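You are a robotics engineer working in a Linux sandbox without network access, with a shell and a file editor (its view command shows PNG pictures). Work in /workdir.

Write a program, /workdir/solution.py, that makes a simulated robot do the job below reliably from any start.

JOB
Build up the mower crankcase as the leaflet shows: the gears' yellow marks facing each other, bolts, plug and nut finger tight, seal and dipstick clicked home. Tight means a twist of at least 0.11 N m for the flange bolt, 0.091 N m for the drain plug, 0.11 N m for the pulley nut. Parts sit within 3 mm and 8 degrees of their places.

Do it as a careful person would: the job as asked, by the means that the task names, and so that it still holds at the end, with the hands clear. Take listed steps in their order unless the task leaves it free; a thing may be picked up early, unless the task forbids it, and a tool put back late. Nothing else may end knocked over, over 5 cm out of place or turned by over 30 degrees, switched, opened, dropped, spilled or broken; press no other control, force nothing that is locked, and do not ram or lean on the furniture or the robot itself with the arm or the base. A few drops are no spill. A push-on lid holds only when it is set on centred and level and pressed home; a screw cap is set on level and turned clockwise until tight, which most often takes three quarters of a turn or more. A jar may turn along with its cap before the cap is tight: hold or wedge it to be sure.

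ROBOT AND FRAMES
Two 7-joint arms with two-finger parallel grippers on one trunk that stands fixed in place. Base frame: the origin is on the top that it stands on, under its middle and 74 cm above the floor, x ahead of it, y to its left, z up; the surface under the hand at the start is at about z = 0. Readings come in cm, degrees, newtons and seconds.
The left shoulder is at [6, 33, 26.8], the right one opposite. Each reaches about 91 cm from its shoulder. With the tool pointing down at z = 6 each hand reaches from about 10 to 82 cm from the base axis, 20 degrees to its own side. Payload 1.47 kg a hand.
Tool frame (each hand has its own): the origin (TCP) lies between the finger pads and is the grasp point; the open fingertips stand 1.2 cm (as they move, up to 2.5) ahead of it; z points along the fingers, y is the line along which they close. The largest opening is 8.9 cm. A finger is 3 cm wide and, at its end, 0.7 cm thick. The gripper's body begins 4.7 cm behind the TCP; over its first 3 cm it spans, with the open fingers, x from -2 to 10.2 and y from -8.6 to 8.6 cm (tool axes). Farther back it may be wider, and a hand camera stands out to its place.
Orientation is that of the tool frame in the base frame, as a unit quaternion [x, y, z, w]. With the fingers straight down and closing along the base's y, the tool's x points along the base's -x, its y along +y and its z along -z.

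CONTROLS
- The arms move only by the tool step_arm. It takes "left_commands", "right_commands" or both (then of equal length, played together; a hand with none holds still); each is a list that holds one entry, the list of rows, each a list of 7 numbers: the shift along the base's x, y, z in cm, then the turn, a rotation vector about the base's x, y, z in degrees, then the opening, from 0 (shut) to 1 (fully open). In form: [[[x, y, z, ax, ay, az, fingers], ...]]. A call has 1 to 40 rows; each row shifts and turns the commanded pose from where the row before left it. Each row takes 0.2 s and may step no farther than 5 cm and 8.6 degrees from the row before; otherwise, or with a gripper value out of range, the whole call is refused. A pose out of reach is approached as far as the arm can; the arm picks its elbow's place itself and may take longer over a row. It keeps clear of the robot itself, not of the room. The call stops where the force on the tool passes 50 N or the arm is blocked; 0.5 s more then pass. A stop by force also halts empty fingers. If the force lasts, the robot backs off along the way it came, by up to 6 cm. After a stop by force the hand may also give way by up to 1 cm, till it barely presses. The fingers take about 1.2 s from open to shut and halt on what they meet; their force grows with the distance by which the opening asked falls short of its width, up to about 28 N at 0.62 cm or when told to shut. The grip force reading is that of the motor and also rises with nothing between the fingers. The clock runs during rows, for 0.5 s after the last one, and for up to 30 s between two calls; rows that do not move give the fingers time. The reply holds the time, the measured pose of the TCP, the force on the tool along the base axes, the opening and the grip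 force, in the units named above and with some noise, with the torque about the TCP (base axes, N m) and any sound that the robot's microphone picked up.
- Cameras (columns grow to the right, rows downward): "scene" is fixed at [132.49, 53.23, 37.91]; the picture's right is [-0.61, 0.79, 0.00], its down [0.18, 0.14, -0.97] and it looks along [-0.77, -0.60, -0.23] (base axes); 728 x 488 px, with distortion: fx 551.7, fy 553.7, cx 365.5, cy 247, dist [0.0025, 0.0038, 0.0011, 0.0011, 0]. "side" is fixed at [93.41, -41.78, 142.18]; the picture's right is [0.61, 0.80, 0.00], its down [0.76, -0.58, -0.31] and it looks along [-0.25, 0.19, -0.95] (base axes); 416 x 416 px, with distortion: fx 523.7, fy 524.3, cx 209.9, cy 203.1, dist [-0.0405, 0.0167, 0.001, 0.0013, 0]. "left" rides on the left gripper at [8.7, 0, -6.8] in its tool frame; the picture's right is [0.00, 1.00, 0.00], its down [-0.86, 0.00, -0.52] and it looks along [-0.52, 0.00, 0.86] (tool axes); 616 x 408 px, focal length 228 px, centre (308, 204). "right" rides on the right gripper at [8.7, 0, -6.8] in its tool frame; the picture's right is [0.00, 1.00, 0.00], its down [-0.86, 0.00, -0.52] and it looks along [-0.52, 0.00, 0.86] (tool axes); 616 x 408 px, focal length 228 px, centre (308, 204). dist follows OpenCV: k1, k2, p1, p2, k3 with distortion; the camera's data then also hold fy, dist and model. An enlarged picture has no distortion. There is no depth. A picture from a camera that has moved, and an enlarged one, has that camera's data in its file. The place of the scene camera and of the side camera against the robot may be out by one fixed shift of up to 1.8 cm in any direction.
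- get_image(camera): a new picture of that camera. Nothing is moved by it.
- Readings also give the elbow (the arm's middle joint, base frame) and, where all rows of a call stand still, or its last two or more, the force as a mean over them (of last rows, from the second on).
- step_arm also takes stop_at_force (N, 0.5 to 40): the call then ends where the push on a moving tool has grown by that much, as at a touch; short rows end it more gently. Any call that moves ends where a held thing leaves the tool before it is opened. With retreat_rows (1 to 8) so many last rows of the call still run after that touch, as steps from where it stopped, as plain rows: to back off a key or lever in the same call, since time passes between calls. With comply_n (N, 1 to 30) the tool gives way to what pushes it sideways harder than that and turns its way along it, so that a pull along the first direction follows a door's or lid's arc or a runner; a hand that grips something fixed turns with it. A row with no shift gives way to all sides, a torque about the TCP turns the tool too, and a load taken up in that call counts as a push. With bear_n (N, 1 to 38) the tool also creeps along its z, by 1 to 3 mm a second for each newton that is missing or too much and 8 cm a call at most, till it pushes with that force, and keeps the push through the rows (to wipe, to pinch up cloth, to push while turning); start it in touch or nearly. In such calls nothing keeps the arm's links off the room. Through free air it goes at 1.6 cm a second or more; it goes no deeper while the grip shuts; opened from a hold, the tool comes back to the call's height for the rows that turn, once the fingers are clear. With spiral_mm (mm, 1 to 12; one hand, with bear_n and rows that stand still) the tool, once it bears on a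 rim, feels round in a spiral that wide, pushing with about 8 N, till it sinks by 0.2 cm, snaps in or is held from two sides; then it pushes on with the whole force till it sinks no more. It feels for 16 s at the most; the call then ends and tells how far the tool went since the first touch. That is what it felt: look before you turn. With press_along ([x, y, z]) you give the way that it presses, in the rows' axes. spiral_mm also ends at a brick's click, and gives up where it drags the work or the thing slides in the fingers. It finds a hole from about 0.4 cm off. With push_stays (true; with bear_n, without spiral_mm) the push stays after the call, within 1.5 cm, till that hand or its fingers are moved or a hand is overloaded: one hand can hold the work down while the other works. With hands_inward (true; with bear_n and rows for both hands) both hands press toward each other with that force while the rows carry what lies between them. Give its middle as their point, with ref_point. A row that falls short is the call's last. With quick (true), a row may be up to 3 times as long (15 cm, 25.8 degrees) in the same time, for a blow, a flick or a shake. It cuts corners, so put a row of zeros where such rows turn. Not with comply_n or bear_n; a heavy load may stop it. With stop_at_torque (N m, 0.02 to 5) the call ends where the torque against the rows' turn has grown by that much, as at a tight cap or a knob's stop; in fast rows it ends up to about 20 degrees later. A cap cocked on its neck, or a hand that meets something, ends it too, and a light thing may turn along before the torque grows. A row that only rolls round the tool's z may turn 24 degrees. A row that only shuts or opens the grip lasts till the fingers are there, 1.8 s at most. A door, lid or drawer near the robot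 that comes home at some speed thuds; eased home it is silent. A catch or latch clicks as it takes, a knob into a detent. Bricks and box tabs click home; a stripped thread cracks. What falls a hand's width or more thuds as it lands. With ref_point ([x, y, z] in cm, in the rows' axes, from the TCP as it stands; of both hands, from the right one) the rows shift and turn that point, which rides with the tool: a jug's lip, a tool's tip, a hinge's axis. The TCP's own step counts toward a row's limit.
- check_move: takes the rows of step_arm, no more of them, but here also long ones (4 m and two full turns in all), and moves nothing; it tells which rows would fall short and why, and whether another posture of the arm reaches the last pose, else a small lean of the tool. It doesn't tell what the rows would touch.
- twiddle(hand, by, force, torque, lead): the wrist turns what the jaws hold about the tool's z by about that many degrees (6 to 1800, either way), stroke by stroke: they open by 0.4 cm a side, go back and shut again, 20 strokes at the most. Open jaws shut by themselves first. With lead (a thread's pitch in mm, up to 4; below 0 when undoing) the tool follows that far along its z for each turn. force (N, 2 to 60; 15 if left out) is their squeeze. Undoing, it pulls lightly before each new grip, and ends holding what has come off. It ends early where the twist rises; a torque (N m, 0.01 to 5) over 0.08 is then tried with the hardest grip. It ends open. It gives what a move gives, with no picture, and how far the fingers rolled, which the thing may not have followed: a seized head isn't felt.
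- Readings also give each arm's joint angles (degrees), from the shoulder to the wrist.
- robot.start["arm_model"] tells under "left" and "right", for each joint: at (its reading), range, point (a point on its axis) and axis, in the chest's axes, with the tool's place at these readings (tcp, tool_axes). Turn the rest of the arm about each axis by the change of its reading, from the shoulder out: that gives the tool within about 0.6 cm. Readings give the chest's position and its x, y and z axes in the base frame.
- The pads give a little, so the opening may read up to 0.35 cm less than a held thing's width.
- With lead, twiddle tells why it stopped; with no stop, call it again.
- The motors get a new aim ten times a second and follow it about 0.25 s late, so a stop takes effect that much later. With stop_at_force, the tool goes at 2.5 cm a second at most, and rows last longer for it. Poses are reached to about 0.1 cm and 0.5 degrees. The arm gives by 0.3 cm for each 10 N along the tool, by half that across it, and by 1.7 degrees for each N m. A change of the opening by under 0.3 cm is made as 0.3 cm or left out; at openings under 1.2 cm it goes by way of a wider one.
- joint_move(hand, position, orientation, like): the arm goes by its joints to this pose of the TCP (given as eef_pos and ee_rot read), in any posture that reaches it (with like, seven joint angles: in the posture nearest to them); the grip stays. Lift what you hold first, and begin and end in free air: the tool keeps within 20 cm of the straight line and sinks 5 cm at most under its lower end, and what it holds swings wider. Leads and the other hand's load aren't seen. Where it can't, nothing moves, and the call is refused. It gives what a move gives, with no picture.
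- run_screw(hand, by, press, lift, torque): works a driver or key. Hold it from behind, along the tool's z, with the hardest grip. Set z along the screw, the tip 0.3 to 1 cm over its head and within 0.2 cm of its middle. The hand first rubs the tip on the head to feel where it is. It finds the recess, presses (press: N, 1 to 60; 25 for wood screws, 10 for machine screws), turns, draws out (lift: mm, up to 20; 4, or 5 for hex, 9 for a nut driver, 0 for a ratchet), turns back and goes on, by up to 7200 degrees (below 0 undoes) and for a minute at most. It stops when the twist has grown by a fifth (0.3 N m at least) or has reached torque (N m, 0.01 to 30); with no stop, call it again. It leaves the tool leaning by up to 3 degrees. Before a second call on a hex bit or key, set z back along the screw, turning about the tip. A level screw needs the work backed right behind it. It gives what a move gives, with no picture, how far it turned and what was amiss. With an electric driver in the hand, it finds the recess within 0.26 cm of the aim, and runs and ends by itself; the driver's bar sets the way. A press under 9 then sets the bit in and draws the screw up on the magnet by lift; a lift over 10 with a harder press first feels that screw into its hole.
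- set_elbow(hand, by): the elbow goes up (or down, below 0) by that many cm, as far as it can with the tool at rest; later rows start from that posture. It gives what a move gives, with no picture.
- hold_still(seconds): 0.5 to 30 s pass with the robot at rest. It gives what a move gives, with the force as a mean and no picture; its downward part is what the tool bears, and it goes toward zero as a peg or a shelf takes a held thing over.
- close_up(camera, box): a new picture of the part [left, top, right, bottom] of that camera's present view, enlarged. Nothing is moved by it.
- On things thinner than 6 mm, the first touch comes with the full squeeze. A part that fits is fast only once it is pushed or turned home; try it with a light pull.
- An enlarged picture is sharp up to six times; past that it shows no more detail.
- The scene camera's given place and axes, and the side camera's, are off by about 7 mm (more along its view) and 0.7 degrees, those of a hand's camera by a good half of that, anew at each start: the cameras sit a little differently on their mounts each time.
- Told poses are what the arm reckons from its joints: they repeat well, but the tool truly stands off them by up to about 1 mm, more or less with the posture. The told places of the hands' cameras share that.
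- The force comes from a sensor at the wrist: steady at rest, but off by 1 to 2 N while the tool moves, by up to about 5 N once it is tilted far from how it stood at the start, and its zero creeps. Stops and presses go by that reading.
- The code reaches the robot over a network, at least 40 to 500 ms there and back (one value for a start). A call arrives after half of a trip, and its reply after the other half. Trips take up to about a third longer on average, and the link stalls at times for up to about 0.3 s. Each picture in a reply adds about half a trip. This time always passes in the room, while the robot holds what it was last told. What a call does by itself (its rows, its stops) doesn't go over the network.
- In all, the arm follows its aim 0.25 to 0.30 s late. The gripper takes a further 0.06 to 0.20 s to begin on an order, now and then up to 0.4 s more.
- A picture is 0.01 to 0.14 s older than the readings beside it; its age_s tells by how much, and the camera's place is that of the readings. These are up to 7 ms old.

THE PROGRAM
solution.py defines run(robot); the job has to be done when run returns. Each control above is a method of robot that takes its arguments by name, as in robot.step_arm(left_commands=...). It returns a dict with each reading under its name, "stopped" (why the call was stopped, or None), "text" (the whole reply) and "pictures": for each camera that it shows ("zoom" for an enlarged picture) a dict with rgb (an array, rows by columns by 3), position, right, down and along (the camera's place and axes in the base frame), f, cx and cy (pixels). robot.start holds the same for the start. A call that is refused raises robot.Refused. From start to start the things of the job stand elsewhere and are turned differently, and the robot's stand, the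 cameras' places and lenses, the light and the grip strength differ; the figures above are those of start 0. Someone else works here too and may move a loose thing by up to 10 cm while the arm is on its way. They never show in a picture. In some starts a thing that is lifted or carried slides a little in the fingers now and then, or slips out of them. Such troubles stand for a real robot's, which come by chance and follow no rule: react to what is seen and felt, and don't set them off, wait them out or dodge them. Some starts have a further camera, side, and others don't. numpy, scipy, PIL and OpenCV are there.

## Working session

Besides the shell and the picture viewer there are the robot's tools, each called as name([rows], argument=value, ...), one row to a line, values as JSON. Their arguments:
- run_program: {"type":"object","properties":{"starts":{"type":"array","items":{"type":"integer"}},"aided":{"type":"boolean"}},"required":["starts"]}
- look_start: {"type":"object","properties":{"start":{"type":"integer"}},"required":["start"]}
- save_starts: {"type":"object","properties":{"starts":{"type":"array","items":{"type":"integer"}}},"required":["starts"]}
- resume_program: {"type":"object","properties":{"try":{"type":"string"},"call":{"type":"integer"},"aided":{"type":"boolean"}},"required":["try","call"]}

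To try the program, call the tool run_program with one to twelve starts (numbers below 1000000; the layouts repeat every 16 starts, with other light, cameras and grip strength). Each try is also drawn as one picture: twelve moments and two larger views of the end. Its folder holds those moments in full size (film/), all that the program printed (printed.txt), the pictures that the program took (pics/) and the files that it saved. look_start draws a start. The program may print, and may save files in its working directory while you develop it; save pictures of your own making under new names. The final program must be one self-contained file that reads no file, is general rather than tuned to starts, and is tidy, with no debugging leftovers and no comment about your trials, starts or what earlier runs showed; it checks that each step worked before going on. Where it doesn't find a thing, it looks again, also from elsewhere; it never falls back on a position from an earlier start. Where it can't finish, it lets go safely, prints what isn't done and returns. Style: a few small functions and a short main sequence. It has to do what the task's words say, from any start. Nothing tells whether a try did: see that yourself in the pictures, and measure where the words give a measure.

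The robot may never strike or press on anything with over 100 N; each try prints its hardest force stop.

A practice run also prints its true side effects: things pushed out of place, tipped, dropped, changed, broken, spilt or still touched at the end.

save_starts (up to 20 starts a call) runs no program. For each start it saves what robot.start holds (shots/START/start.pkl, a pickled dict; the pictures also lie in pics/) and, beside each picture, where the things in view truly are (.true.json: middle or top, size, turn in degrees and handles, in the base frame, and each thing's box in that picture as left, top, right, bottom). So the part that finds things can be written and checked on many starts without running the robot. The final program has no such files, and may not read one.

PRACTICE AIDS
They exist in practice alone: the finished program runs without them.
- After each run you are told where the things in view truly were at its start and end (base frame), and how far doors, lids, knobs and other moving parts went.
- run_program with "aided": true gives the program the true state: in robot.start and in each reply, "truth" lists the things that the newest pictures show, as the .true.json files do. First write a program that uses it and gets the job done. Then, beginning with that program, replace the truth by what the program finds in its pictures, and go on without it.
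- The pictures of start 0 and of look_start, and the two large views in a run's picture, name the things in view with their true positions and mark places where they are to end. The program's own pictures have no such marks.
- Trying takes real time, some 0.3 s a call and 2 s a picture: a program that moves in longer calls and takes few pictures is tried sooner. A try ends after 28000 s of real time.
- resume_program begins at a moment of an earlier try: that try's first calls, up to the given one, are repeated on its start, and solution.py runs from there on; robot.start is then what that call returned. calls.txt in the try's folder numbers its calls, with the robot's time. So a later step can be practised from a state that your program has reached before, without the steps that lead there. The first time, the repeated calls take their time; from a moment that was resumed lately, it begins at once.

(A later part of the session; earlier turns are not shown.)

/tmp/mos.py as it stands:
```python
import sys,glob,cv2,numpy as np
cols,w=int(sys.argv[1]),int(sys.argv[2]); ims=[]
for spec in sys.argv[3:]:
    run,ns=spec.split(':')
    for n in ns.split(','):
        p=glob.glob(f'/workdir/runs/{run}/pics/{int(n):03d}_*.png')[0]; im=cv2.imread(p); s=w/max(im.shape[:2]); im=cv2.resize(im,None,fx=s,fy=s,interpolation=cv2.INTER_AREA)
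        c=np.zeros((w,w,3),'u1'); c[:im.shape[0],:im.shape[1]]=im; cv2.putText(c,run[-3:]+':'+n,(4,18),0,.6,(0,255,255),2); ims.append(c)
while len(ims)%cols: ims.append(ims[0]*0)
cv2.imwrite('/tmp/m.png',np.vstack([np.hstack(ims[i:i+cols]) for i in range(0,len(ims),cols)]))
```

```bash
cd /workdir; cat src/h_handling.py src/g_grasps.py
```

```text
# ---------------------------------------------------------------- picking, passing on, laying down

def measure(hand):
    """Finds how the held part now lies in the fingers."""
    part, tool = hand.load.part, hand.pose
    view = hand.look(carry(tool, hand.load.points), 0.9)
    pose, pads = hand.held, tool @ shift(z=fingertip(hand.gap) - 0.4)
    if part.period == 60:
        pose = orient(part, fit(part.shape, pose, [view], (.1, .05, .15, 1, 3, 3), pads)[0], [view])
    near = fit(part.shape, pose, [view], (.08, .05, .15, 1.5, 3, 3), pads)
    far = fit(part.shape, pose, [view], (.25, .1, .5, 4, 10, 6), pads, searches=2)
    pose, score = far if far[1] > near[1] + 0.04 else near
    if score < 0.3:
        raise Failure(f'the {part.name} is not seen in the fingers')
    hand.load = Thing(part, inv(tool) @ (orient(part, pose, [view]) if part.flat else pose), score)


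def close_on(hand, thing, width):
    """Shuts the fingers; the rubber seal is only pinched, so that it stays round."""
    hand.grip(width - 0.4 if thing.part is SEAL else 0)
    gap = hand.gap
    if not max(0.85 * width - 0.35, 0.08) < gap < 1.17 * width + 0.3:
        hand.grip(gap + 1)
        raise Failure(f'the fingers closed to {gap:.2f} cm on the {thing.part.name}')
    hand.load, hand.source = Thing(thing.part, inv(hand.pose) @ thing.pose), thing.pose


def release(hand, spare=0.7):
    hand.load = None
    hand.grip(hand.gap + spare)


def confirm(hand, thing):
    """A last look at a thing that is about to be taken; it may have been moved."""
    view = hand.look(thing.points, 1.2)
    pose, score = fit(thing.part.shape, thing.pose, [view], (.12, .12, .03, .5, .5, 1.5))
    if score < 0.35 or norm(offset(thing.pose, pose)[:3]) > 0.5:
        raise Failure(f'the {thing.part.name} is not where it was seen')
    thing.pose = pose


def reach_for(hand, thing, grasp):
    if hand.feel(thing.pose @ grasp.tool) > 0.25:
        raise Failure(f'the fingers met something on the way to the {thing.part.name}')


def pick(bench, thing, hand, grasp, opening):
    """Takes a loose thing and lifts it; the try counts as a setback until the thing is seen in the fingers."""
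    bench.tried.append(thing.pose @ grasp.tool)
    hand.grip(opening)
    bench.bring(hand, thing.pose @ grasp.tool @ shift(z=-3.5))
    if bench.relief(thing).hidden(thing, (hand.pose @ hand.camera)[:3, 3]) < 0.35:
        confirm(hand, thing)
    reach_for(hand, thing, grasp)
    if thing.flush:
        hand.sink(0.6, 5)
    close_on(hand, thing, grasp.width)
    bench.loose = [other for other in bench.loose
                   if other is not thing and (other.part is not thing.part or thing.part.count > 1)]
    hand.go(shift(z=4) @ hand.aim, 0.8)
    measure(hand)
    bench.tried.pop()
    return hand


def taking(giver, part, outward):
    """The best grasp by the top, the camera outward, on a part that the giver holds by its stem."""
    def cost(grasp):
        x, y, z = carry(inv(giver) @ part.pose @ grasp.tool, np.vstack(fingers(grasp.width)[::len(FINGER)])).T
        room = np.max([abs(x) - 1.55, STEMS[part.part][0] / 2 - abs(y), z - 2.5], 0).min()
        return grasp.cost + 10 * (max(0.25 - room, 0) + (room < 0)) - 5 * (part.pose @ grasp.tool)[:3, 0] @ outward
    return min(top_grasps(part.part), key=cost)


def meeting(bench, giver, taker):
    """Where to pass a part held by its stem, both hands leaning alike: the giver's pose and the taker's outside."""
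    relief, lean = bench.relief().grown(1), (180 - tilt(giver.load.pose)) / 2
    outward = turn(X, taker.side * -lean)[:3, 1] * taker.side
    leaning = turn(X, -giver.side * lean) @ downward((0, 0, 0), -90 * giver.side)
    for y, z, x in itertools.product((20, 26, -20, -26), (9, 12, 15, 18, 22, 27, 32), (0, -5, 5)):
        pose = shift(*carry(bench.case, (x, y * giver.side, z))) @ leaning
        part = Thing(giver.load.part, pose @ giver.load.pose)
        stand = part.pose @ taking(pose, part, outward).tool
        if all(relief.clearance(at, gripper(3)) > 2 and strain(hand, at) < 0.7
               for hand, at in ((giver, pose), (taker, stand), (taker, stand @ shift(z=-10)))):
            return pose, outward
    raise Failure('the hands find no place to meet')


def pass_on(bench, giver):
    """The other hand takes the part by its top; gives that hand."""
    taker, part = bench.other(giver), giver.load.part
    if part is DOWEL and giver.load.pose[0, 2] > 0.5:
        giver.load.pose = giver.load.pose @ part.flip
    pose, outward = meeting(bench, giver, taker)
    bench.bring(giver, pose)
    thing = Thing(part, giver.held)
    grasp = taking(giver.pose, thing, outward)
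    taker.grip(grasp.width + 2)
    taker.travel(thing.pose @ grasp.tool @ shift(z=-10), bench.relief())
    measure(giver)
    thing.pose = taker.case @ inv(giver.case) @ giver.held
    taker.go(thing.pose @ grasp.tool @ shift(z=-3), 2)
    view, pads = taker.look(thing.points, 1.2), taker.case @ inv(giver.case) @ giver.pose
    for piece in fingers(giver.gap)[::len(FINGER)]:
        view.blind |= view.silhouette(carry(pads, piece), 2) & ~view.silhouette(thing.points[-len(thing.points) // 2:])
    for spread in ((.15, .15, .15, 1, 3, 1), (.1, .1, .1, 2, 2, 2)):
        about = frame(thing.middle, pads[:3, :3])
        thing.pose = fit(part.shape, orient(part, thing.pose, [view]), [view], spread, about)[0]
    grasp = taking(pads, thing, outward)
    taker.go(thing.pose @ grasp.tool @ shift(z=-2), 1, rest=0)
    reach_for(taker, thing, grasp)
    close_on(taker, thing, grasp.width)
    taker.source = giver.source
    release(giver, 1.8)
    giver.back_off(9)
    taker.back_off(3)
    measure(taker)
    return taker


LEANS = [downward((0, 0, 0), 0, pitch) @ turn(X, roll) for pitch, roll in
         [(0, 0), (20, 0), (-20, 0), (35, 0), (-35, 0), (50, 0), (-50, 0), (66, 0), (0, 40), (0, -40)]]


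def resting_place(bench, hand):
    """A tool pose that lays the held part where both hands reach it, else where it came from.

    It is to stand upright if it can, else to lie with its top towards the robot.
    """
    part, relief, points, ways = hand.load.part, bench.relief().grown(1), hand.points(), []
    lies = part in PINS and (tilt(hand.load.pose) < 160 or part in (BOLT, DIPSTICK, PLUG))
    for yaw, lean in itertools.product(range(0, 360, 30), LEANS):
        tool = turn(Z, yaw) @ lean
        pose = tool @ hand.load.pose
        cost = 180 - tilt(tool) + 0.2 * abs(wrap(heading(pose[:3, 2]) - 180)) if lies else slant(pose)
        step = [*-carry(pose, part.middle)[:2], BOARD + 0.03 - carry(tool, points)[:, 2].min()]
        fall = step[2] + carry(pose, part.points)[:, 2].min() - BOARD
        ways.append((cost + 10 * fall + 0.1 * abs(wrap(yaw - 180)), shift(*step) @ tool))
    around = np.vstack([ring(share * (part.shape.size / 2 + 0.5), BOARD)[::10] for share in (0.3, 0.65, 1)])
    spots = [carry(bench.case, (x, y * side, 0)) * [1, 1, 0]
             for x in np.arange(-10, 11, 2.5) for y in np.arange(17, 38, 2.5) for side in (1, -1)]
    spots.sort(key=lambda spot: 9 * (abs(relief.above(around + spot)) > 0.1).sum() + norm(spot - 47 * X)
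               + 0.4 * abs(spot[1] - hand.aim[1, 3]))
    for (_, tool), spot in itertools.product(sorted(ways, key=lambda way: way[0]), spots[:25]):
        pose = shift(*spot) @ tool
        if relief.clearance(pose, points) > 0 and strain(hand, pose) < 0.8 and part is not COVER:
            return pose
    return hand.source @ inv(hand.load.pose)


def lay_down(bench, hand):
    pose = resting_place(bench, hand)
    bench.bring(hand, shift(z=2) @ pose)
    hand.feel(shift(z=-0.2) @ pose, 0.25)
    thing = Thing(hand.load.part, hand.held)
    release(hand, 1.5)
    thing.pose = shift(z=-bench.relief().above(thing.points).min()) @ thing.pose
    bench.loose.append(thing)
    hand.rise(5)


def stances(bench, thing):
    """Poses of the shut fingers just behind a thing, each with the way to push and how far off its middle that is."""
    lowest, top = thing.span
    leaning = np.cross(Z, unit((thing.middle - bench.case[:3, 3]) * [1, 1, 0]))
    for angle, yaw, lean, height, aside in itertools.product(
            range(0, 360, 15), range(0, 360, 90), (0, 15, 30), {lowest, max(lowest, BOARD)}, (0, -0.7, 0.7, -1.4, 1.4)):
        track = shift(*thing.middle[:2]) @ turn(Z, angle)
        tool = turn(Z, -angle) @ turn(leaning, lean) @ downward((0, 0, 0), angle + yaw)
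        tips = carry(tool, np.vstack(fingers(0)))
        bottom = tips[:, 2].min()
        step = np.array([0, aside - tips[tips[:, 2] < bottom + 0.9, 1].mean(), height + 0.2 - bottom])
        tips, points = (tips + step)[tips[:, 2] + step[2] < top], carry(inv(track), thing.points)
        left, right = np.percentile(tips[:, 1], (0, 100)) if len(tips) else (0, 0)
        outside = np.abs(points[:, 1] - (left + right) / 2) - (right - left) / 2
        if (points[outside < -0.3, 2] > height + 0.5).any():
            step[0] = points[outside < 0.3, 0].min() - tips[:, 0].max() - 0.35
            yield track @ shift(*step) @ tool, track[:3, 0], max(left, -right, 0)


def shoves(bench, thing, grasps):
    """Ways to push a thing, but off nothing, to where more of the grasps have room: cost, hand, start and end."""
    relief, shut, middle, options = bench.relief(thing), gripper(0), thing.middle, []
    narrow, wide = relief.grown(-0.3), relief.grown(0.2)
    tries = np.array([carry(shift(*middle) @ turn(Z, RANDOM.normal(0, 20)) @ shift(*-middle) @ thing.pose @ grasp.tool,
                            gripper(grasp.width + 0.7)[::5]) for grasp in RANDOM.choice(grasps, 300)])

    @functools.cache
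    def chance(x, y):
        return np.sqrt((wide.above(tries + (x, y, 0)).min(1) > 0).mean())

    for start, way, lever in stances(bench, thing):
        room, ends = relief.leeway(start, shut), []
        for far in np.arange(0, 5.1, 0.5) if room >= 0 else ():
            end, ahead = shift(*(far + 0.35) * way) @ start, middle + (far + 0.8) * way
            if (relief.clearance(end, shut) < 0.05 or narrow.above(thing.points + far * way).min() < -0.3
                    or way[0] > 0.01 and (not on_board(bench.case, ahead) or thing.on_case)):
                break
            ends.append((0.1 * far - 12 * chance(*np.round(2 * far * way[:2]) / 2), end))
        if ends[2:]:
            cost, end = min(ends[2:], key=lambda option: option[0])
            cost += 12 * chance(0, 0) + lever + 0.12 / (room + 0.04) + 0.01 * (180 - tilt(start))
            options.append((cost + bench.setbacks(start), start, end))
    return [(cost + max(strain(hand, start), strain(hand, end)), hand, start, end)
            for cost, start, end in sorted(options, key=lambda option: option[0])[:60] for hand in bench.hands]


def shove(bench, thing, hand, start, end):
    bench.tried.append(start)
    hand.grip(0)
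    bench.bring(hand, shift(z=3) @ start)
    if hand.feel(start) < 0.25:
        hand.feel(end, 0.25)
        thing.pose = shift(*0.7 * (hand.pose - start)[:3, 3] * [1, 1, 0]) @ thing.pose
    hand.rise(4)


def hand_over(bench, *how):
    return pass_on(bench, pick(bench, *how))


def lay_aside(bench, *how):
    lay_down(bench, pick(bench, *how))


def ways_to_get(bench, seat, thing):
    """What can be done next to get the thing to its seat, as cost, action and arguments; detours only if need be."""
    part, ways = thing.part, []
    if tilt(thing.pose) < 48:
        options = pick_options(bench, thing, (corner_grasps if thing.flush else top_grasps)(part))
        ways = [(cost + placing(bench, hand, seat, grasp)[0] - 2.5, pick, thing, hand, grasp, opening)
                for cost, hand, grasp, opening in options[:160 // len(seat.yaws)]]
    elif part in STEMS:
        takers = [hand for hand in bench.hands
                  if any(placing(bench, hand, seat, grasp)[0] < np.inf for grasp in list(top_grasps(part))[::12])]
        ways = [(cost, hand_over, thing, hand, *how) for cost, hand, *how
                in pick_options(bench, thing, stem_grasps(thing)) if bench.other(hand) in takers]
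    grasps = list(loose_grasps(thing)) if all(way[0] > 2.5 for way in ways) else []
    for grasp in grasps if part not in PINS else ():
        grasp.cost += 0.03 * min(slant(lean @ inv(grasp.tool)) for lean in LEANS)
    ways += [(cost + 1.5, lay_aside, thing, *how) for cost, *how in pick_options(bench, thing, grasps)]
    if all(way[0] > 4.5 for way in ways):
        ways += [(cost + 3.5, lay_aside, other, *how) for other in bench.loose if other.crowds(thing)
                 for cost, *how in pick_options(bench, other, loose_grasps(other))]
        if grasps and part is not COVER:
            ways += [(cost + 5.5, shove, thing, *how) for cost, *how in shoves(bench, thing, grasps)]
    return ways


def fetch(bench, seat):
    """Picks a part for the seat; gives the hand that holds it by its top, or None if things had to be moved first."""
    thing = bench.find(seat.part)
    if thing.part in REVERSIBLE and tilt(thing.pose) > 90:
        thing.pose = thing.pose @ thing.part.flip
    cost, action, *how = min(ways_to_get(bench, seat, thing), key=lambda way: way[0], default=(np.inf, None))
    if cost == np.inf:
        bench.tried.append(thing.pose)
        raise Failure(f'the fingers have no room at the {thing.part.name}')
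    return action(bench, *how)


# ---------------------------------------------------------------- grasps

class Grasp:
    """Where the tool stands in a part's frame, the width that it closes on, and how poor a hold that is."""

    def __init__(self, tool, width, cost=0.0):
        self.tool, self.width, self.cost = tool, width, cost


ROUND, FLATS = range(0, 360, 15), range(0, 360, 60)
# From above: the width, the lowest and the highest place for the fingertips, and the tool's yaws.
HANDLES = {
    CRANK_GEAR: (2.9, 1.1, 1.3, ROUND), CAMSHAFT: (1.4, 4.2, 4.8, ROUND), SPOOL: (1.24, 0.5, 1.0, ROUND),
    GOVERNOR_GEAR: (3.9, 0.25, 0.5, np.arange(0, 360, 22.5)), THRUST_WASHER: (3.4, -0.3, 0, ROUND),
    BEARING: (4.0, 0.6, 0.75, ROUND), DOWEL: (1.0, 1.5, 1.8, ROUND), COVER: (4.4, 2.0, 2.3, (0, 180)),
    BOLT: (1.3, 2.9, 3.05, FLATS), SEAL: (3.2, 0.4, 0.55, ROUND), DIPSTICK: (2.0, 4.5, 5.0, ROUND),
    PLUG: (1.6, 1.25, 1.5, FLATS), PULLEY: (5.4, 0.15, 1.3, ROUND), PULLEY_WASHER: (2.96, -0.2, 0, ROUND),
    NUT: (1.64, 0.3, 0.55, FLATS)}
# By the lower end, which leaves the top to the other hand: the width and how far up the pads may come.
STEMS = {BOLT: (0.76, 2.45), DOWEL: (1.0, 1.2), DIPSTICK: (0.4, 3.25), PLUG: (0.94, 0.78), SPOOL: (1.8, 0.7),
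         CRANK_GEAR: (3.9, 0.75), CAMSHAFT: (1.4, 2.2), GOVERNOR_GEAR: (3.9, 0.75)}


def top_grasps(part):
    width, lowest, highest, yaws = HANDLES[part]
    for yaw, share in itertools.product(yaws, (0, 0.5, 1)):
        tips = lowest + share * (highest - lowest)
        yield Grasp(downward((*(CRANK if part is COVER else (0, 0)), tips + fingertip(width)), yaw), width, 0.6 * share)


def corner_grasps(part):
    """Grasps with a corner of the fingertips, for a part so flat that level ones would ride up over it."""
    width = HANDLES[part][0]
    for yaw, pitch in itertools.product(ROUND, (12, -12)):
        yield Grasp(downward((0, 0, 0), yaw, pitch) @ shift(1.25 * np.sign(pitch), 0, -fingertip(width)), width)


def stem_grasps(thing):
    """Grasps by the lower end of a part that lies on its side, with its top away from the camera, or on its head."""
    width, station = STEMS[thing.part]
    for flip in [np.eye(4)] + [thing.part.flip] * (thing.part is DOWEL):
        pose = thing.pose @ flip
        lean = tilt(pose)
        for yaw in HANDLES[thing.part][3] if lean > 132 else ():
            yield Grasp(flip @ turn(Z, yaw) @ shift(z=station - fingertip(width)), width)
        for angle, roll, depth in itertools.product({max(lean, 72), 72, 81, 90, 100, 110}, (0, -10, 10, -22, 22),
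                                                    (0.8, 0.6, 0.45, 0.3, 0.2)):
            margin = 1.55 + thing.part.radius * abs(np.tan(np.radians(angle - 90)))
            if abs(angle - lean) < 35 and angle < 115:
                tool = downward((0, 0, station), heading(-pose[2, :2]) + roll, -angle)
                yield Grasp(flip @ tool @ shift(margin, 0, depth - fingertip(width)), width,
                            0.01 * (abs(angle - 90) + abs(roll)) + 0.005 * abs(angle - lean) + 0.25 / depth)


def pinch(thing, tool):
    """The grasp that pads with their tips at this pose would get on two spots that face each other, or None."""
    within = inv(tool) @ thing.pose
    local = carry(within, thing.part.points)
    held = local[(np.abs(local[:, 0]) < 1.55) & (local[:, 2] < 0.35)]
    if len(held) < 10:
        return None
    one, other = (held[side * held[:, 1] > (side * held[:, 1]).max() - 0.04].mean(0) for side in (1, -1))
    (x, y, z), (dx, width, dz) = (one + other) / 2, one - other
    lever, skew = norm((thing.middle - carry(tool, (x, y, z)))[:2]), np.hypot(dx, dz) / (width + 1e-6)
    if not (skew < 0.3 and 0.3 < width < 7.7 and abs(x) < 1.1 and z < -0.17 and lever < 1.8):
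        return None
    cost = 0.01 * (180 - tilt(tool)) + 0.2 * (abs(x) + lever) - 0.15 / z + 3 * skew
    return Grasp(inv(within) @ shift(0, y, -fingertip(width)), width, cost)


def loose_grasps(thing):
    """Any grasps from above that are good enough to lay a part elsewhere; a lying pin is taken across or endwise."""
    lying, (lowest, top) = thing.part in PINS and 45 < tilt(thing.pose) < 135, thing.span
    heights = np.arange(lowest + 0.13, top - 0.4, 0.25)[-6:]
    for yaw, roll, pitch in itertools.product(range(0, 360, 90 if lying else 15),
                                              (0, -12, 12, -24, 24) if lying else (0,), (0, -12, 12, -24, 24)):
        track = shift(*thing.middle[:2]) @ turn(Z, heading(thing.pose[:3, 2]) + yaw)
        tool = turn(Y, 180 + pitch) @ turn(X, roll)
        for slide, height in itertools.product(np.arange(-2.8, 2.9, 0.4), heights):
            grasp = pinch(thing, track @ shift(slide, 0, height + 1.25 * np.abs(tool[2, :2]).sum()) @ tool)
            if grasp:
                yield grasp


def strain(hand, pose):
    """How awkward it is for the arm to stand here and a little higher; infinite if it cannot."""
    joints = hand.joints_for(pose)
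    if joints is None or hand.joints_for(shift(z=5) @ pose) is None:
        return np.inf
    sunk = max(joints[1] - 44 - 0.25 * max(joints[0], 20), 0) * (joints[0] > 0)
    return 0.02 * max(joints[1] - 45, 0) + 0.12 * sunk + 0.002 * abs(joints[6]) + 0.02 * max(abs(joints[6]) - 150, 0)


def pick_options(bench, thing, grasps):
    """The grasps that have room round the thing, each with a hand and an opening, the best first."""
    relief, options = bench.relief(thing), []
    for grasp in grasps:
        pose = shift(z=0.2 * (thing.part.height < 0.35)) @ thing.pose @ grasp.tool
        for spare in (1.4, 0.9, 0.5):
            room = relief.leeway(pose, gripper(grasp.width + spare, grasp.width)) if tilt(pose) > 130 else -1
            if room >= 0:
                cost = grasp.cost + 0.12 / (min(room, spare / 2) + 0.04) + bench.setbacks(pose)
                options.append((cost, grasp, min(grasp.width + spare, FULL_GAP)))
    best = {}
    for cost, grasp, opening in sorted(options, key=lambda option: option[0]):
        best.setdefault(grasp, (cost, opening))
    options = [(cost + strain(hand, thing.pose @ grasp.tool), hand, grasp, opening)
               for grasp, (cost, opening) in itertools.islice(best.items(), 80) for hand in bench.hands]
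    return sorted((option for option in options if option[0] < np.inf), key=lambda option: option[0])


def placing(bench, hand, seat, grasp):
    """The best way for this hand to seat a part held so: its cost, the part's pose, and how far it has to drop."""
    relief, points, options = bench.relief().grown(0.1), gripper(grasp.width + 0.6, grasp.width), []
    for pose in seat.poses(hand.case):
        tool = pose @ grasp.tool
        drop = max(0.1 - relief.clearance(tool, points), 0)
        if drop < seat.drop:
            room = relief.leeway(shift(z=drop) @ tool, points)
            options.append((drop + 0.1 / (room + 0.1) + strain(hand, shift(z=drop) @ tool), pose, drop))
    return min(options, key=lambda option: option[0], default=(np.inf, None, 0))
```

```bash
cd /workdir; python3 /tmp/mos.py 4 380 041_start113:1217,1225,1256,1259,1265,1275,1278,1282,1324,1332,1335,1338,1518,1527,1530,1589; python3 - <<'E'
import cv2
im=cv2.imread('/tmp/m.png'); 
import numpy as np
rows=[im[i*380:i*380+256] for i in range(4)]
cv2.imwrite('/tmp/m.png',np.vstack(rows))
E
```

```text
(no output)
```

View /tmp/m.png

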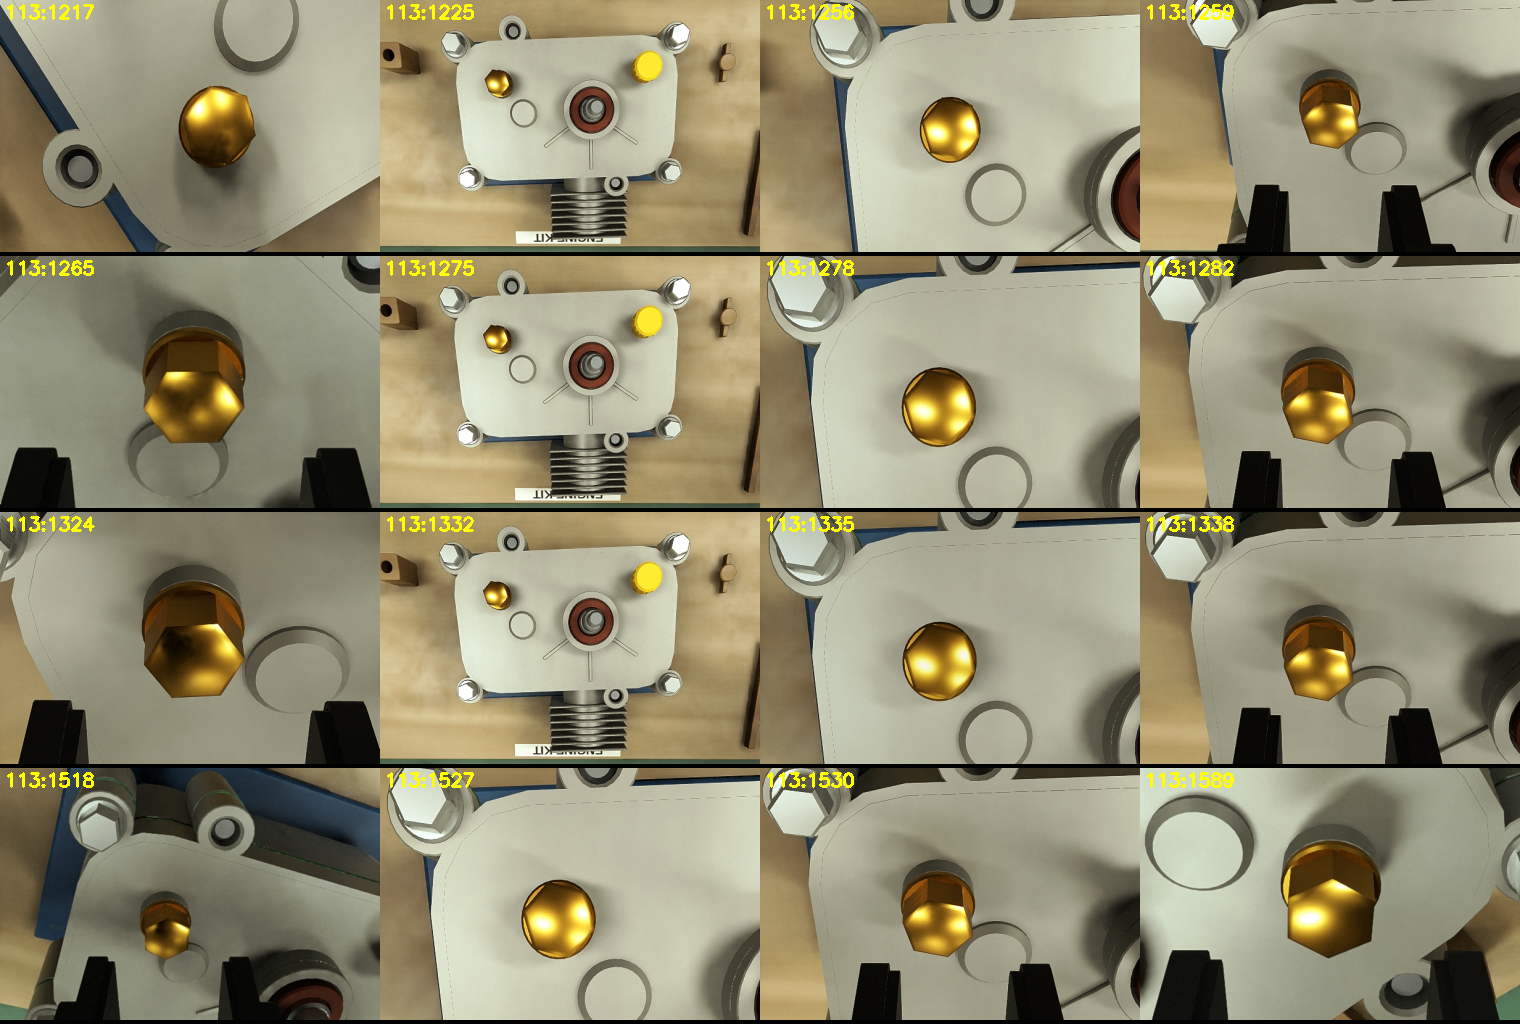

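```bash
cd /workdir; cat src/f_bench.py; sed -n 120,321p src/e_hand.py
```

```text
# ---------------------------------------------------------------- the bench

class Bench:
    """Both hands, the case, the parts that lie about and those that are built in."""

    def __init__(self, robot):
        readings = dict(robot.start)
        self.hands = [Hand(robot, name, readings) for name in ('left', 'right')]
        self.case, self.loose, self.built, self.tried = shift(50), [], [], []
        self.ground, self.tiles, self.before, self.dowels = Relief(self.case), [], None, shift()

    @property
    def holder(self):
        """The hand that holds a part, if any."""
        return next((hand for hand in self.hands if hand.load), None)

    def relief(self, without=None):
        return self.ground.with_parts(thing for thing in self.loose + self.built if thing is not without)

    def setbacks(self, pose):
        """What it costs to reach again for a place where a grasp has failed."""
        return 1.5 * sum(norm(pose[:3, 3] - other[:3, 3]) < 1 and np.vdot(pose[:3, :3], other[:3, :3]) > 2.88
                         for other in self.tried)

    def other(self, hand):
        return self.hands[hand is self.hands[0]]

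    def park(self, hand):
        if hand.aim[1, 3] * hand.side < 47 or hand.aim[2, 3] < 25:
            hand.travel(downward((44, 48 * hand.side, 30), 180), self.relief())

    def bring(self, hand, goal):
        """Takes the hand to the goal after the other one has made room."""
        self.park(self.other(hand))
        relief = self.relief()
        for stop in self.detour(hand, goal, relief) if hand.load and hand.load.part.radius < 4 else ():
            hand.travel(stop, relief)
        hand.travel(goal, relief)

    def detour(self, hand, goal, relief):
        """Poses on the way to the goal that keep a held part off the places where a fall would be worst."""
        start, end = (carry(inv(self.case) @ pose, hand.load.middle)[:2] for pose in (hand.aim, goal))
        corners = list(itertools.product((-9, 9), (-13, 13)))
        gates = [(-9, end[1]), (9, end[1]), (end[0], -13), (end[0], 13)]
        poses = {place: shift(*self.case[:3, :3] @ [*(place - end), 2]) @ goal for place in corners + gates}
        toll = {place: 1 + 3 * strain(hand, pose) + 99 * (relief.clearance(pose, hand.points()) < 1.5)
                for place, pose in poses.items()}
        pitfalls = PITFALLS[any(thing.part is COVER for thing in self.built):]

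        def cost(way):
            line = dotted([start, *way, end], 0.5)[:, :2]
            risk = sum(weight * (np.abs(line - box[:2]) < box[2:]).all(1).sum() for *box, weight in pitfalls)
            return risk + 0.06 * len(line) + sum(map(toll.get, way))
        ways = [(), *((place,) for place in poses), *itertools.product(corners, gates)]
        return [poses[place] for place in min(ways, key=cost)]

    def sight(self, hand, place):
        """The case's pose as it shows round this place from where the hand now stands."""
        top = ([Thing(Part('case', '', CASE, pieces=[CASE.marks[:, :3]]), self.case)]
               + [thing for thing in self.built if thing.part in (GASKET, COVER)])[-1]
        near = carry(top.pose, top.part.shape.marks[:, :3])
        view = hand.look(near[np.argsort(norm((near - place)[:, :2]))[:len(near) // 3]], 0.3)
        if hand.load:
            view.blind |= view.silhouette(carry(hand.pose, hand.load.points), 3)
        expected = hand.case @ inv(self.case) @ top.pose
        seen, score = fit(top.part.shape, expected, [view], (.1, .1, .02, 0, 0, .1), shift(*place))
        return seen @ inv(expected) @ hand.case if score > 0.4 else hand.case

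    def get_bearings(self):
        """Finds the case and, on it, how each camera really sits on its hand."""
        for hand in self.hands:
            for x, y, z in ((44, 5, 32), (41, -3, 35), (47, 10, 30)):
                self.bring(hand, downward((x, y * hand.side, z), 180, 15))
                view = hand.look(box_corners(50, 0, 12, 24, 0) + RIM * Z)
                case = scan(CASE, [shift(50) @ turn(Z, yaw) for yaw in range(-12, 13, 3)], view, 16, 0.3)[0]
                views = [(hand.pose, view)]
                for place, yaw in (((0, 0, 24), 90), ((0, 0, 24), 270), ((-3, 20 * hand.side, 28), 180)):
                    self.bring(hand, downward(carry(case, place), yaw))
                    views.append((hand.pose, hand.look(carry(case, CASE.marks[:, :3]), 1.5)))
                camera, case, error = calibrate(views, case)
                if error < 1.5:
                    break
            else:
                raise Failure('the crankcase was not found')
            hand.camera, hand.case, self.case, self.ground = camera, case, case, Relief(case)

    def survey(self, stray=0.0):
        """Looks the whole board over, from this far off the usual places, and notes where the loose parts lie."""
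        views, board = [], carry(self.case, np.mgrid[-15:16, -40:41, 1:2].reshape(3, -1).T)
        for hand in sorted(self.hands, key=lambda hand: abs(hand.aim[1, 3])):
            tiles = []
            for x, y in ((11, 11), (-8, 11), (-8, 35), (10, 35)):
                middle = carry(self.case, (x + stray, (y + stray) * hand.side, 0))
                self.bring(hand, downward(middle + (-7, 0, 32), 180, 15))
                tiles.append(hand.look(box_corners(*middle[:2], 12, 15, 0), 0))
            wood = [view.sample(tints(view), view.project(board[view.shows(board)])[None])[0] for view in tiles]
            for view in tiles:
                view.wood = hand.wood = np.median(np.vstack(wood), 0)
            views += tiles
        wanted = [part for part in KIT if sum(thing.part is part for thing in self.built) < part.count]
        found = inventory(views, self.case, wanted, [] if stray else self.tiles)
        self.loose, self.tiles = [thing for thing in self.loose if thing.on_case] + found, self.tiles or views

    def overview(self, hand):
        """A picture of the whole case, always from the same place."""
        hand.grip(2)
        self.bring(hand, downward(carry(self.case, (-8, 0, 30)), 180, 15))
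        return hand.look(carry(self.case, box_corners(-2.5, 0, 10, 10, 0) + RIM * Z))

    def memorise(self):
        """Keeps a picture of the case as it is now."""
        hand = min(self.hands, key=lambda hand: abs(hand.aim[1, 3]))
        self.before = hand, self.overview(hand)

    def fallen(self, part):
        """What has turned up on the case since it was memorised, taken to be this part, or None."""
        hand, before = self.before
        view = self.overview(hand)
        within = np.any([view.silhouette(carry(self.case, box_corners(*box))) for box in CASE_BOXES], 0)
        changed, scale = np.float32(changes(before, view, RIM) & within), view.f / (view.pose[2, 3] - RIM)
        dense = changed * (cv2.GaussianBlur(changed, (0, 0), 0.2 * scale) > 0.6)
        middle = cv2.minMaxLoc(cv2.GaussianBlur(dense, (0, 0), 0.2 * min(part.shape.size, 10) * scale))[3]
        top = max([RIM, *(thing.span[1] for thing in self.built)])
        sight = np.array([view.ray(middle, z) for z in np.arange(top, 5, -0.1)])
        hits = sight[self.ground.with_parts(self.built).above(sight) < 0]
        if len(hits) and dense.sum() > 0.15 * part.radius * scale ** 2:
            return Thing(part, shift(*hits[0]), float(part in SMALL))
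        return None

    def viewpoints(self, thing):
        """A hand and two poses for it, from which its camera sees the thing from above and aslant."""
        relief, around, heights = self.relief(), self.relief(thing), np.arange(6, 25, 2) + 1.5 * thing.part.radius
        for limit, height, hiding, lean in itertools.product((0.5, 9), heights, (0.1, 0.4), (0, 15)):
            for hand in sorted(self.hands, key=lambda hand: -hand.side * thing.middle[1]):
                now, points = heading(-hand.aim[:3, 0]), gripper(hand.gap)
                leaning = shift(*thing.middle) @ turn(np.cross(hand.outward(thing.middle), Z), lean)
                for yaw in sorted(range(0, 360, 30), key=lambda yaw: abs(wrap(yaw - now))):
                    aslant = leaning @ downward(height * Z, yaw)
                    poses = [aslant @ turn(Y, 10) @ shift(-8), aslant]
                    if all(around.hidden(thing, (pose @ hand.camera)[:3, 3]) < hiding
                           and relief.clearance(pose, points) > 2 and strain(hand, pose) < limit for pose in poses):
                        return hand, poses
        raise OutOfSight(f'no hand gets near the {thing.part.name}')

    def regard(self, thing, margin):
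        """Two close views of the thing, and the hand that took them."""
        hand, poses = self.viewpoints(thing)
        views = []
        for pose in poses:
            self.bring(hand, pose)
            views.append(hand.look(thing.points, margin))
        return hand, views

    def inspect(self, thing):
        """Replaces a loose thing by what a close look from two sides shows round it; gives what is at its place."""
        try:
            hand, views = self.regard(thing, 2.5)
        except OutOfSight:
            return None
        finally:
            self.loose.remove(thing)
        masks = free_colours(views[0], self.case, [other for other in self.loose if other.part not in SMALL])
        seen = [found for part in (SMALL if thing.part in SMALL else [thing.part]) if not thing.on_case
                for found in candidates(part, views, masks[part.colour], hand.case, thing.pose)]
        if thing.on_case or thing.part.fell and thing.part in LARGE and all(found.score < 0.5 for found in seen):
            seen += [found for found in hunt(thing, views) if found.score > 0.45]
        away = {found: norm((found.middle - thing.middle)[:2]) for found in seen}
        seen.sort(key=lambda found: 0.03 * away[found] + 0.05 * (tilt(found.pose) > 150) - found.score)
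        kept = [found for found in seen if away[found] < 2.5 and found.score > 0.33][:1]
        for found in seen if thing.part in SMALL and not thing.on_case else ():
            if found.score > 0.45 and not any(found.overlaps(other) or found.gap_to(other) < 0.5 for other in kept):
                kept.append(found)
        for found in kept:
            level(found, views)
        self.loose = [other for other in self.loose if not any(map(other.same, kept))] + kept
        return kept[0] if kept and away[kept[0]] < 2.5 else None

    def promise(self, thing):
        """How much is to be hoped from going for this thing next."""
        return thing.score - 0.5 * sum(norm(pose[:3, 3] - thing.middle) < 5 for pose in self.tried)

    def find(self, part):
        """A loose part of this kind, freshly seen, with its neighbours known."""
        for stray in (-3, 1.5, 0):
            for _ in range(12):
                likely = [thing for thing in self.loose if (part in SMALL if thing.vague else thing.part is part)]
                found = likely and self.inspect(max(likely, key=self.promise))
                if found and found.part is part:
                    for other in [other for other in self.loose if other.crowds(found)]:
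                        if other in self.loose:
                            self.inspect(other)
                    return min((thing for thing in self.loose if thing.part is part and not thing.vague),
                               key=lambda thing: norm(thing.middle - found.middle))
            part.tumble()
            self.survey(stray)
            self.loose += filter(None, [self.fallen(part)])
        raise Failure(f'the {part.name} is nowhere to be seen')
    """Tool pose with the fingers down; at yaw 0 the camera is on the robot's side."""
    return shift(*position) @ turn(Z, yaw) @ turn(Y, 180 + pitch)


def strides(start, goal, pace):
    """Equal rows, of pace cm at most, that lead from one pose to the other."""
    step = offset(start, goal)
    count = int(max(norm(step[:3]) / pace, norm(step[3:]) / 8)) + 1
    return [step / count] * count


class Hand:
    """One arm with its gripper and camera."""

    def __init__(self, robot, name, readings):
        self.robot, self.name, self.readings = robot, name, readings
        self.side = 1 if name == 'left' else -1
        self.model = {key: np.array(value) for key, value in robot.start['arm_model'][name].items()}
        self.aim, self.opening = self.pose, FULL_GAP
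        self.camera, self.case, self.wood = CAMERA, None, None
        self.load, self.source, self.snapped = None, None, False

    @property
    def pose(self):
        return frame(self.reading('eef_pos'), Rotation.from_quat(self.reading('ee_rot')).as_matrix())

    @property
    def gap(self):
        return float(self.reading('finger_gap'))

    @property
    def held(self):
        """The pose of the held part."""
        return self.pose @ self.load.pose

    def outward(self, point):
        """The level direction from the shoulder to a point."""
        return unit((point - self.model['point'][0]) * [1, 1, 0])

    def reading(self, key):
        return np.array(self.readings[f'{self.name}_{key}'])

    def call(self, control, **arguments):
        try:
            reply = getattr(self.robot, control)(**arguments)
        except self.robot.Refused as refusal:
            raise Refusal(refusal) from refusal
        self.readings.update(reply)
        self.snapped |= 'snap' in reply['text']
        pinched = self.opening > 0 and self.gap > self.opening + 0.07
        if self.load and 'left the tool' in (reply['stopped'] or '') and not pinched:
            name, self.load, self.aim = self.load.part.name, None, self.pose
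            raise Slip(f'the {name} slipped out of the fingers')
        return reply

    def forward(self, joints):
        """The tool's pose, and a point and the axis of each joint, at these joint angles."""
        chain, points, axes = shift(*self.robot.start['chest position']), [], []
        for point, axis, angle in zip(self.model['point'], self.model['axis'], joints - self.model['at']):
            points.append(carry(chain, point))
            axes.append(chain[:3, :3] @ axis)
            spin = turn(unit(axis), angle)
            chain = chain @ shift(*(point - spin[:3, :3] @ point)) @ spin
        return chain @ frame(self.model['tcp'], self.model['tool_axes'].T), np.array(points), np.array(axes)

    def joints_for(self, pose):
        """Joint angles that reach the pose with the elbow high and off the leaflet, or None."""
        bearing = heading(pose[:2, 3] - 20 * pose[:2, 2] - self.model['point'][0, :2])
        joints = np.array([-self.side * bearing, 20, 0, 85, 0, 75, 0])
        joints[6] = self.side * wrap(heading(self.forward(joints)[0][:3, 1]) - heading(pose[:3, 1])) * -1
        for _ in range(25):
            reached, points, axes = self.forward(joints)
            error = offset(reached, pose) * [1, 1, 1, 0.35, 0.35, 0.35]
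            if np.abs(error).max() < 0.03:
                joints[6] = wrap(joints[6])
                fits = joints[1] < (58.5 if joints[0] > -8 else 75) and joints[3] > 28 and abs(joints[6]) < 168
                return joints if fits and -90 < joints[5] < 170 and abs(joints[4]) < 165 else None
            slopes = np.vstack([np.cross(axes, reached[:3, 3] - points).T, 20 * axes.T]) * [1, 1, 0, 1, 1, 1, 1]
            step = np.degrees(slopes.T @ np.linalg.solve(slopes @ slopes.T + np.eye(6), error))
            joints = joints + step / max(1, np.abs(step).max() / 25)
        return None

    def points(self):
        """The gripper and what it holds, as points in the tool's frame."""
        return np.vstack([gripper(self.gap), *([self.load.points] if self.load else [])])

    def rows(self, rows, **options):
        """Plays rows of shifts and turns; tells why the call stopped, if it did."""
        for first in range(0, len(rows), 40):
            commands = [[*map(float, row), float(self.opening / FULL_GAP)] for row in rows[first:first + 40]]
            stopped = self.call('step_arm', **{f'{self.name}_commands': [commands]}, **options)['stopped']
            if stopped or 'bear_n' in options:
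                self.aim = self.pose
                return stopped
            for row in commands:
                self.aim = nudge(self.aim, row[:6])
        return None

    def move(self, goal, pace=4.0, rest=1, **options):
        """Straight to the goal, pace cm a row; tells why the call stopped, if it did."""
        return self.rows(strides(self.aim, goal, pace) + [np.zeros(6)] * rest, **options)

    def go(self, goal, pace=4.0, rest=1):
        for _ in range(5):
            stopped = self.move(goal, pace, rest)
            if 'left the tool' not in (stopped or ''):
                break
        if stopped:
            raise Failure(f'the {self.name} arm stopped: {stopped}')

    def feel(self, goal, pace=0.45, force=6):
        """Slowly to the goal or to the first touch; tells how far from the goal it ended."""
        self.aim = self.pose
        self.move(goal, pace, stop_at_force=force)
        return norm(offset(self.pose, goal)[:3])

    def sink(self, distance, force=6):
        """Straight down by this far, or until it pushes with this force."""
        self.feel(shift(z=-distance) @ self.pose, 0.2, force)

    def push(self, distance, force):
        """Down by this far with up to this force, allowing for the arm, which gives way upwards and outwards."""
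        outward, self.aim = self.outward(self.pose[:3, 3]), self.pose
        legs = distance * Z + force * (0.03 * Z + 0.007 * outward), force * (0.04 * Z + 0.014 * outward)
        rows = [row for leg in legs for row in strides(shift(*leg), shift(), 0.15)]
        self.rows(rows + [np.zeros(6)], **({'stop_at_force': force} if force <= 40 else {}))

    def rise(self, distance, pace=1.5):
        self.go(shift(z=distance) @ self.aim, pace, rest=0)

    def twist(self, degrees):
        """Turns the held part about its own axis."""
        self.go(self.aim @ self.load.pose @ turn(Z, degrees) @ inv(self.load.pose))

    def grip(self, opening):
        self.opening = float(np.clip(opening, 0, FULL_GAP))
        if self.rows([np.zeros(6)]):
            self.rows([np.zeros(6)])

    def back_off(self, distance):
        self.go(self.aim @ shift(z=-distance), 1.5, rest=0)

    def swing(self, goal, joints):
        """To the goal by the joints or, where that is refused, straight."""
        quaternion = Rotation.from_matrix(goal[:3, :3]).as_quat()
        try:
            stopped = self.call('joint_move', hand=self.name, position=goal[:3, 3].tolist(),
                                orientation=quaternion.tolist(), like=joints.tolist())['stopped']
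            self.aim = self.pose if stopped else goal
        except Refusal:
            stopped = self.move(goal, rest=0)
        if stopped:
            raise Failure(f'the {self.name} arm stopped: {stopped}')

    def raised(self, pose, level, relief):
        """The pose lifted to this level, aslant if it is else out of reach, and the joints for it; or None."""
        for slant in (0, 0.3, 0.6):
            step = max(level - pose[2, 3], 0) * (Z - slant * self.outward(pose[:3, 3]))
            joints = self.joints_for(shift(*step) @ pose)
            way = (shift(*share * step) @ pose for share in np.linspace(0, 1, 12) if slant)
            if joints is not None and all(relief.clearance(at, self.points()) > 0 for at in way):
                return shift(*step) @ pose, joints
        return None

    def travel(self, goal, relief):
        """To the goal through free air: up as far as needed, across, and down."""
        points, now, relief = self.points(), self.aim, relief.grown(0.8)
        ends = [(now, self.reading('joint angles')), (goal, self.joints_for(goal))]
        for level in np.arange(min(now[2, 3], goal[2, 3]), 45, 2.0) if ends[1][1] is not None else ():
            ends = [self.raised(pose, level, relief) or last for pose, last in zip((now, goal), ends)]
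            (start, first), (end, last) = ends
            sweep = np.abs(last - first).max()
            postures = np.linspace(first, last, int(sweep / 110) + 2)
            stops = [start, *(self.forward(joints)[0] for joints in postures[1:-1]), end]
            arcs = (self.forward(joints)[0] for joints in np.linspace(first, last, 40))
            chords = (nudge(a, share * offset(a, b))
                      for a, b in zip(stops, stops[1:]) for share in np.linspace(0, 1, 20))
            if all(relief.clearance(pose, points) > 1.0 for pose in itertools.chain(arcs, chords)):
                if start[2, 3] > now[2, 3] + 0.05:
                    self.go(start, rest=0)
                for stop, joints in zip(stops[1:], postures[1:]):
                    self.swing(stop, joints) if sweep > 20 else self.go(stop, rest=0)
                return self.go(goal)
        raise Failure(f'the {self.name} arm finds no free way')

    def look(self, points=None, margin=0.6):
        """A picture from this hand, enlarged round the points (base frame) if any are given."""
        pose = self.pose @ self.camera
        if points is None:
            view = View(self.call('get_image', camera=self.name)['pictures'][self.name], pose)
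        else:
            whole = self.robot.start['pictures'][self.name]
            local, size = carry(inv(pose), points), np.array(whole['rgb'].shape[1::-1])
            pixels = [whole['cx'], whole['cy']] + whole['f'] * local[:, :2] / local[:, 2:].clip(1)
            half = np.maximum(np.ptp(pixels, axis=0) / 2 + margin * whole['f'] / local[:, 2].min(), size / 12)
            middle = np.clip((pixels.min(0) + pixels.max(0)) / 2, size / 12, size * 11 / 12)
            box = np.int32(np.clip([middle - half, middle + half], 0, size)).ravel().tolist()
            view = View(self.call('close_up', camera=self.name, box=box)['pictures']['zoom'], pose)
        for piece in fingers(self.gap):
            view.blind |= view.silhouette(carry(self.pose, piece), 2)
        view.wood, view.case = self.wood, self.case
        return view
```

```bash
cd /workdir; ls dev; cat dev/state.py; cat dev/st.py; cat dev/x3.py | head -60; cat dev/edit.py
```

```text
build.py
core0.py
e1.py
e10.py
e11.py
e12.py
e2.py
e3.py
e4.py
e5.py
e6.py
e7.py
e8.py
e9.py
edit.py
find.py
fp.py
hooks.py
lib.py
log.py
lowers.py
mock.py
mont.py
st.py
state.py
t_exam.py
t_insp.py
t_inv.py
t_loose.py
t_map.py
t_plan.py
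t_room.py
util.py
views.py
x1.py
x2.py
x3.py
"""python3 dev/state.py RUN_startN -> dev/st.py with the calibration of that dev run"""
import sys, pickle, numpy as np
H = {}
with open(f'/workdir/runs/{sys.argv[1]}/views.pkl', 'rb') as f:
    while True:
        try: r = pickle.load(f)
        except EOFError: break
        if r['kind'] == 'view' and r['wood'] is not None:
            H[r['hand']] = (np.linalg.inv(r['tool']) @ r['pose']).tolist(), r['case'].tolist(), r['wood'].tolist()
open('/workdir/dev/st.py', 'w').write(f'''CAL = {H!r}
def restore(robot):
    pictures_back(robot); b = Bench(robot); COUNT['bench'] = b
    for h in b.hands:
        h.camera, h.case, h.wood = map(np.array, CAL[h.name]); h.opening = h.gap; b.case = h.case
    b.ground = Relief(b.case); return b
''')
print(list(H))
CAL = {'left': ([[-0.0037267777500293825, -0.8537392578286767, -0.5207114272056265, 8.531531708888252], [0.999993055211342, -0.0031950624602845707, -0.0019187110775429382, 0.4377079764549183], [-2.562592172872308e-05, -0.5207149615845651, 0.8537452360776491, -6.755369807650361], [0.0, 0.0, 0.0, 1.0]], [[0.9999998889839733, 0.0004712027601520064, 0.0, 49.469546338047465], [-0.0004712027601520064, 0.9999998889839733, 0.0, 5.021411721892652], [0.0, 0.0, 1.0, 0.0], [0.0, 0.0, 0.0, 1.0]], [0.04695165902376175, -0.2224166989326477]), 'right': ([[-8.834187209265639e-05, -0.8558982671189804, -0.5171683947596224, 8.85464443133813], [0.9999960999369754, -0.0015192715970919703, 0.002343527182679942, 0.3058291974783316], [-0.0027914703209160775, -0.51716617073871, 0.8558950632770932, -7.275420196963427], [0.0, 0.0, 0.0, 1.0]], [[0.9999962560542354, -0.002736398639118059, 0.0, 49.49842046630919], [0.002736398639118059, 0.9999962560542354, 0.0, 5.029218465165367], [0.0, 0.0, 1.0, 0.0], [0.0, 0.0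, 0.0, 1.0]], [0.031809113919734955, -0.2112559676170349])}
def restore(robot):
    pictures_back(robot); b = Bench(robot); COUNT['bench'] = b
    for h in b.hands:
        h.camera, h.case, h.wood = map(np.array, CAL[h.name]); h.opening = h.gap; b.case = h.case
    b.ground = Relief(b.case); return b
def run(robot):
    b = restore(robot); SEATS[6].served = True
    steps(b, (6,))
    raise SystemError('partial test only')
def edit(path, *pairs):
    s=open('/workdir/'+path).read()
    for a,b in pairs:
        assert s.count(a)==1,(path,s.count(a),a)
        s=s.replace(a,b)
    open('/workdir/'+path,'w').write(s)
```

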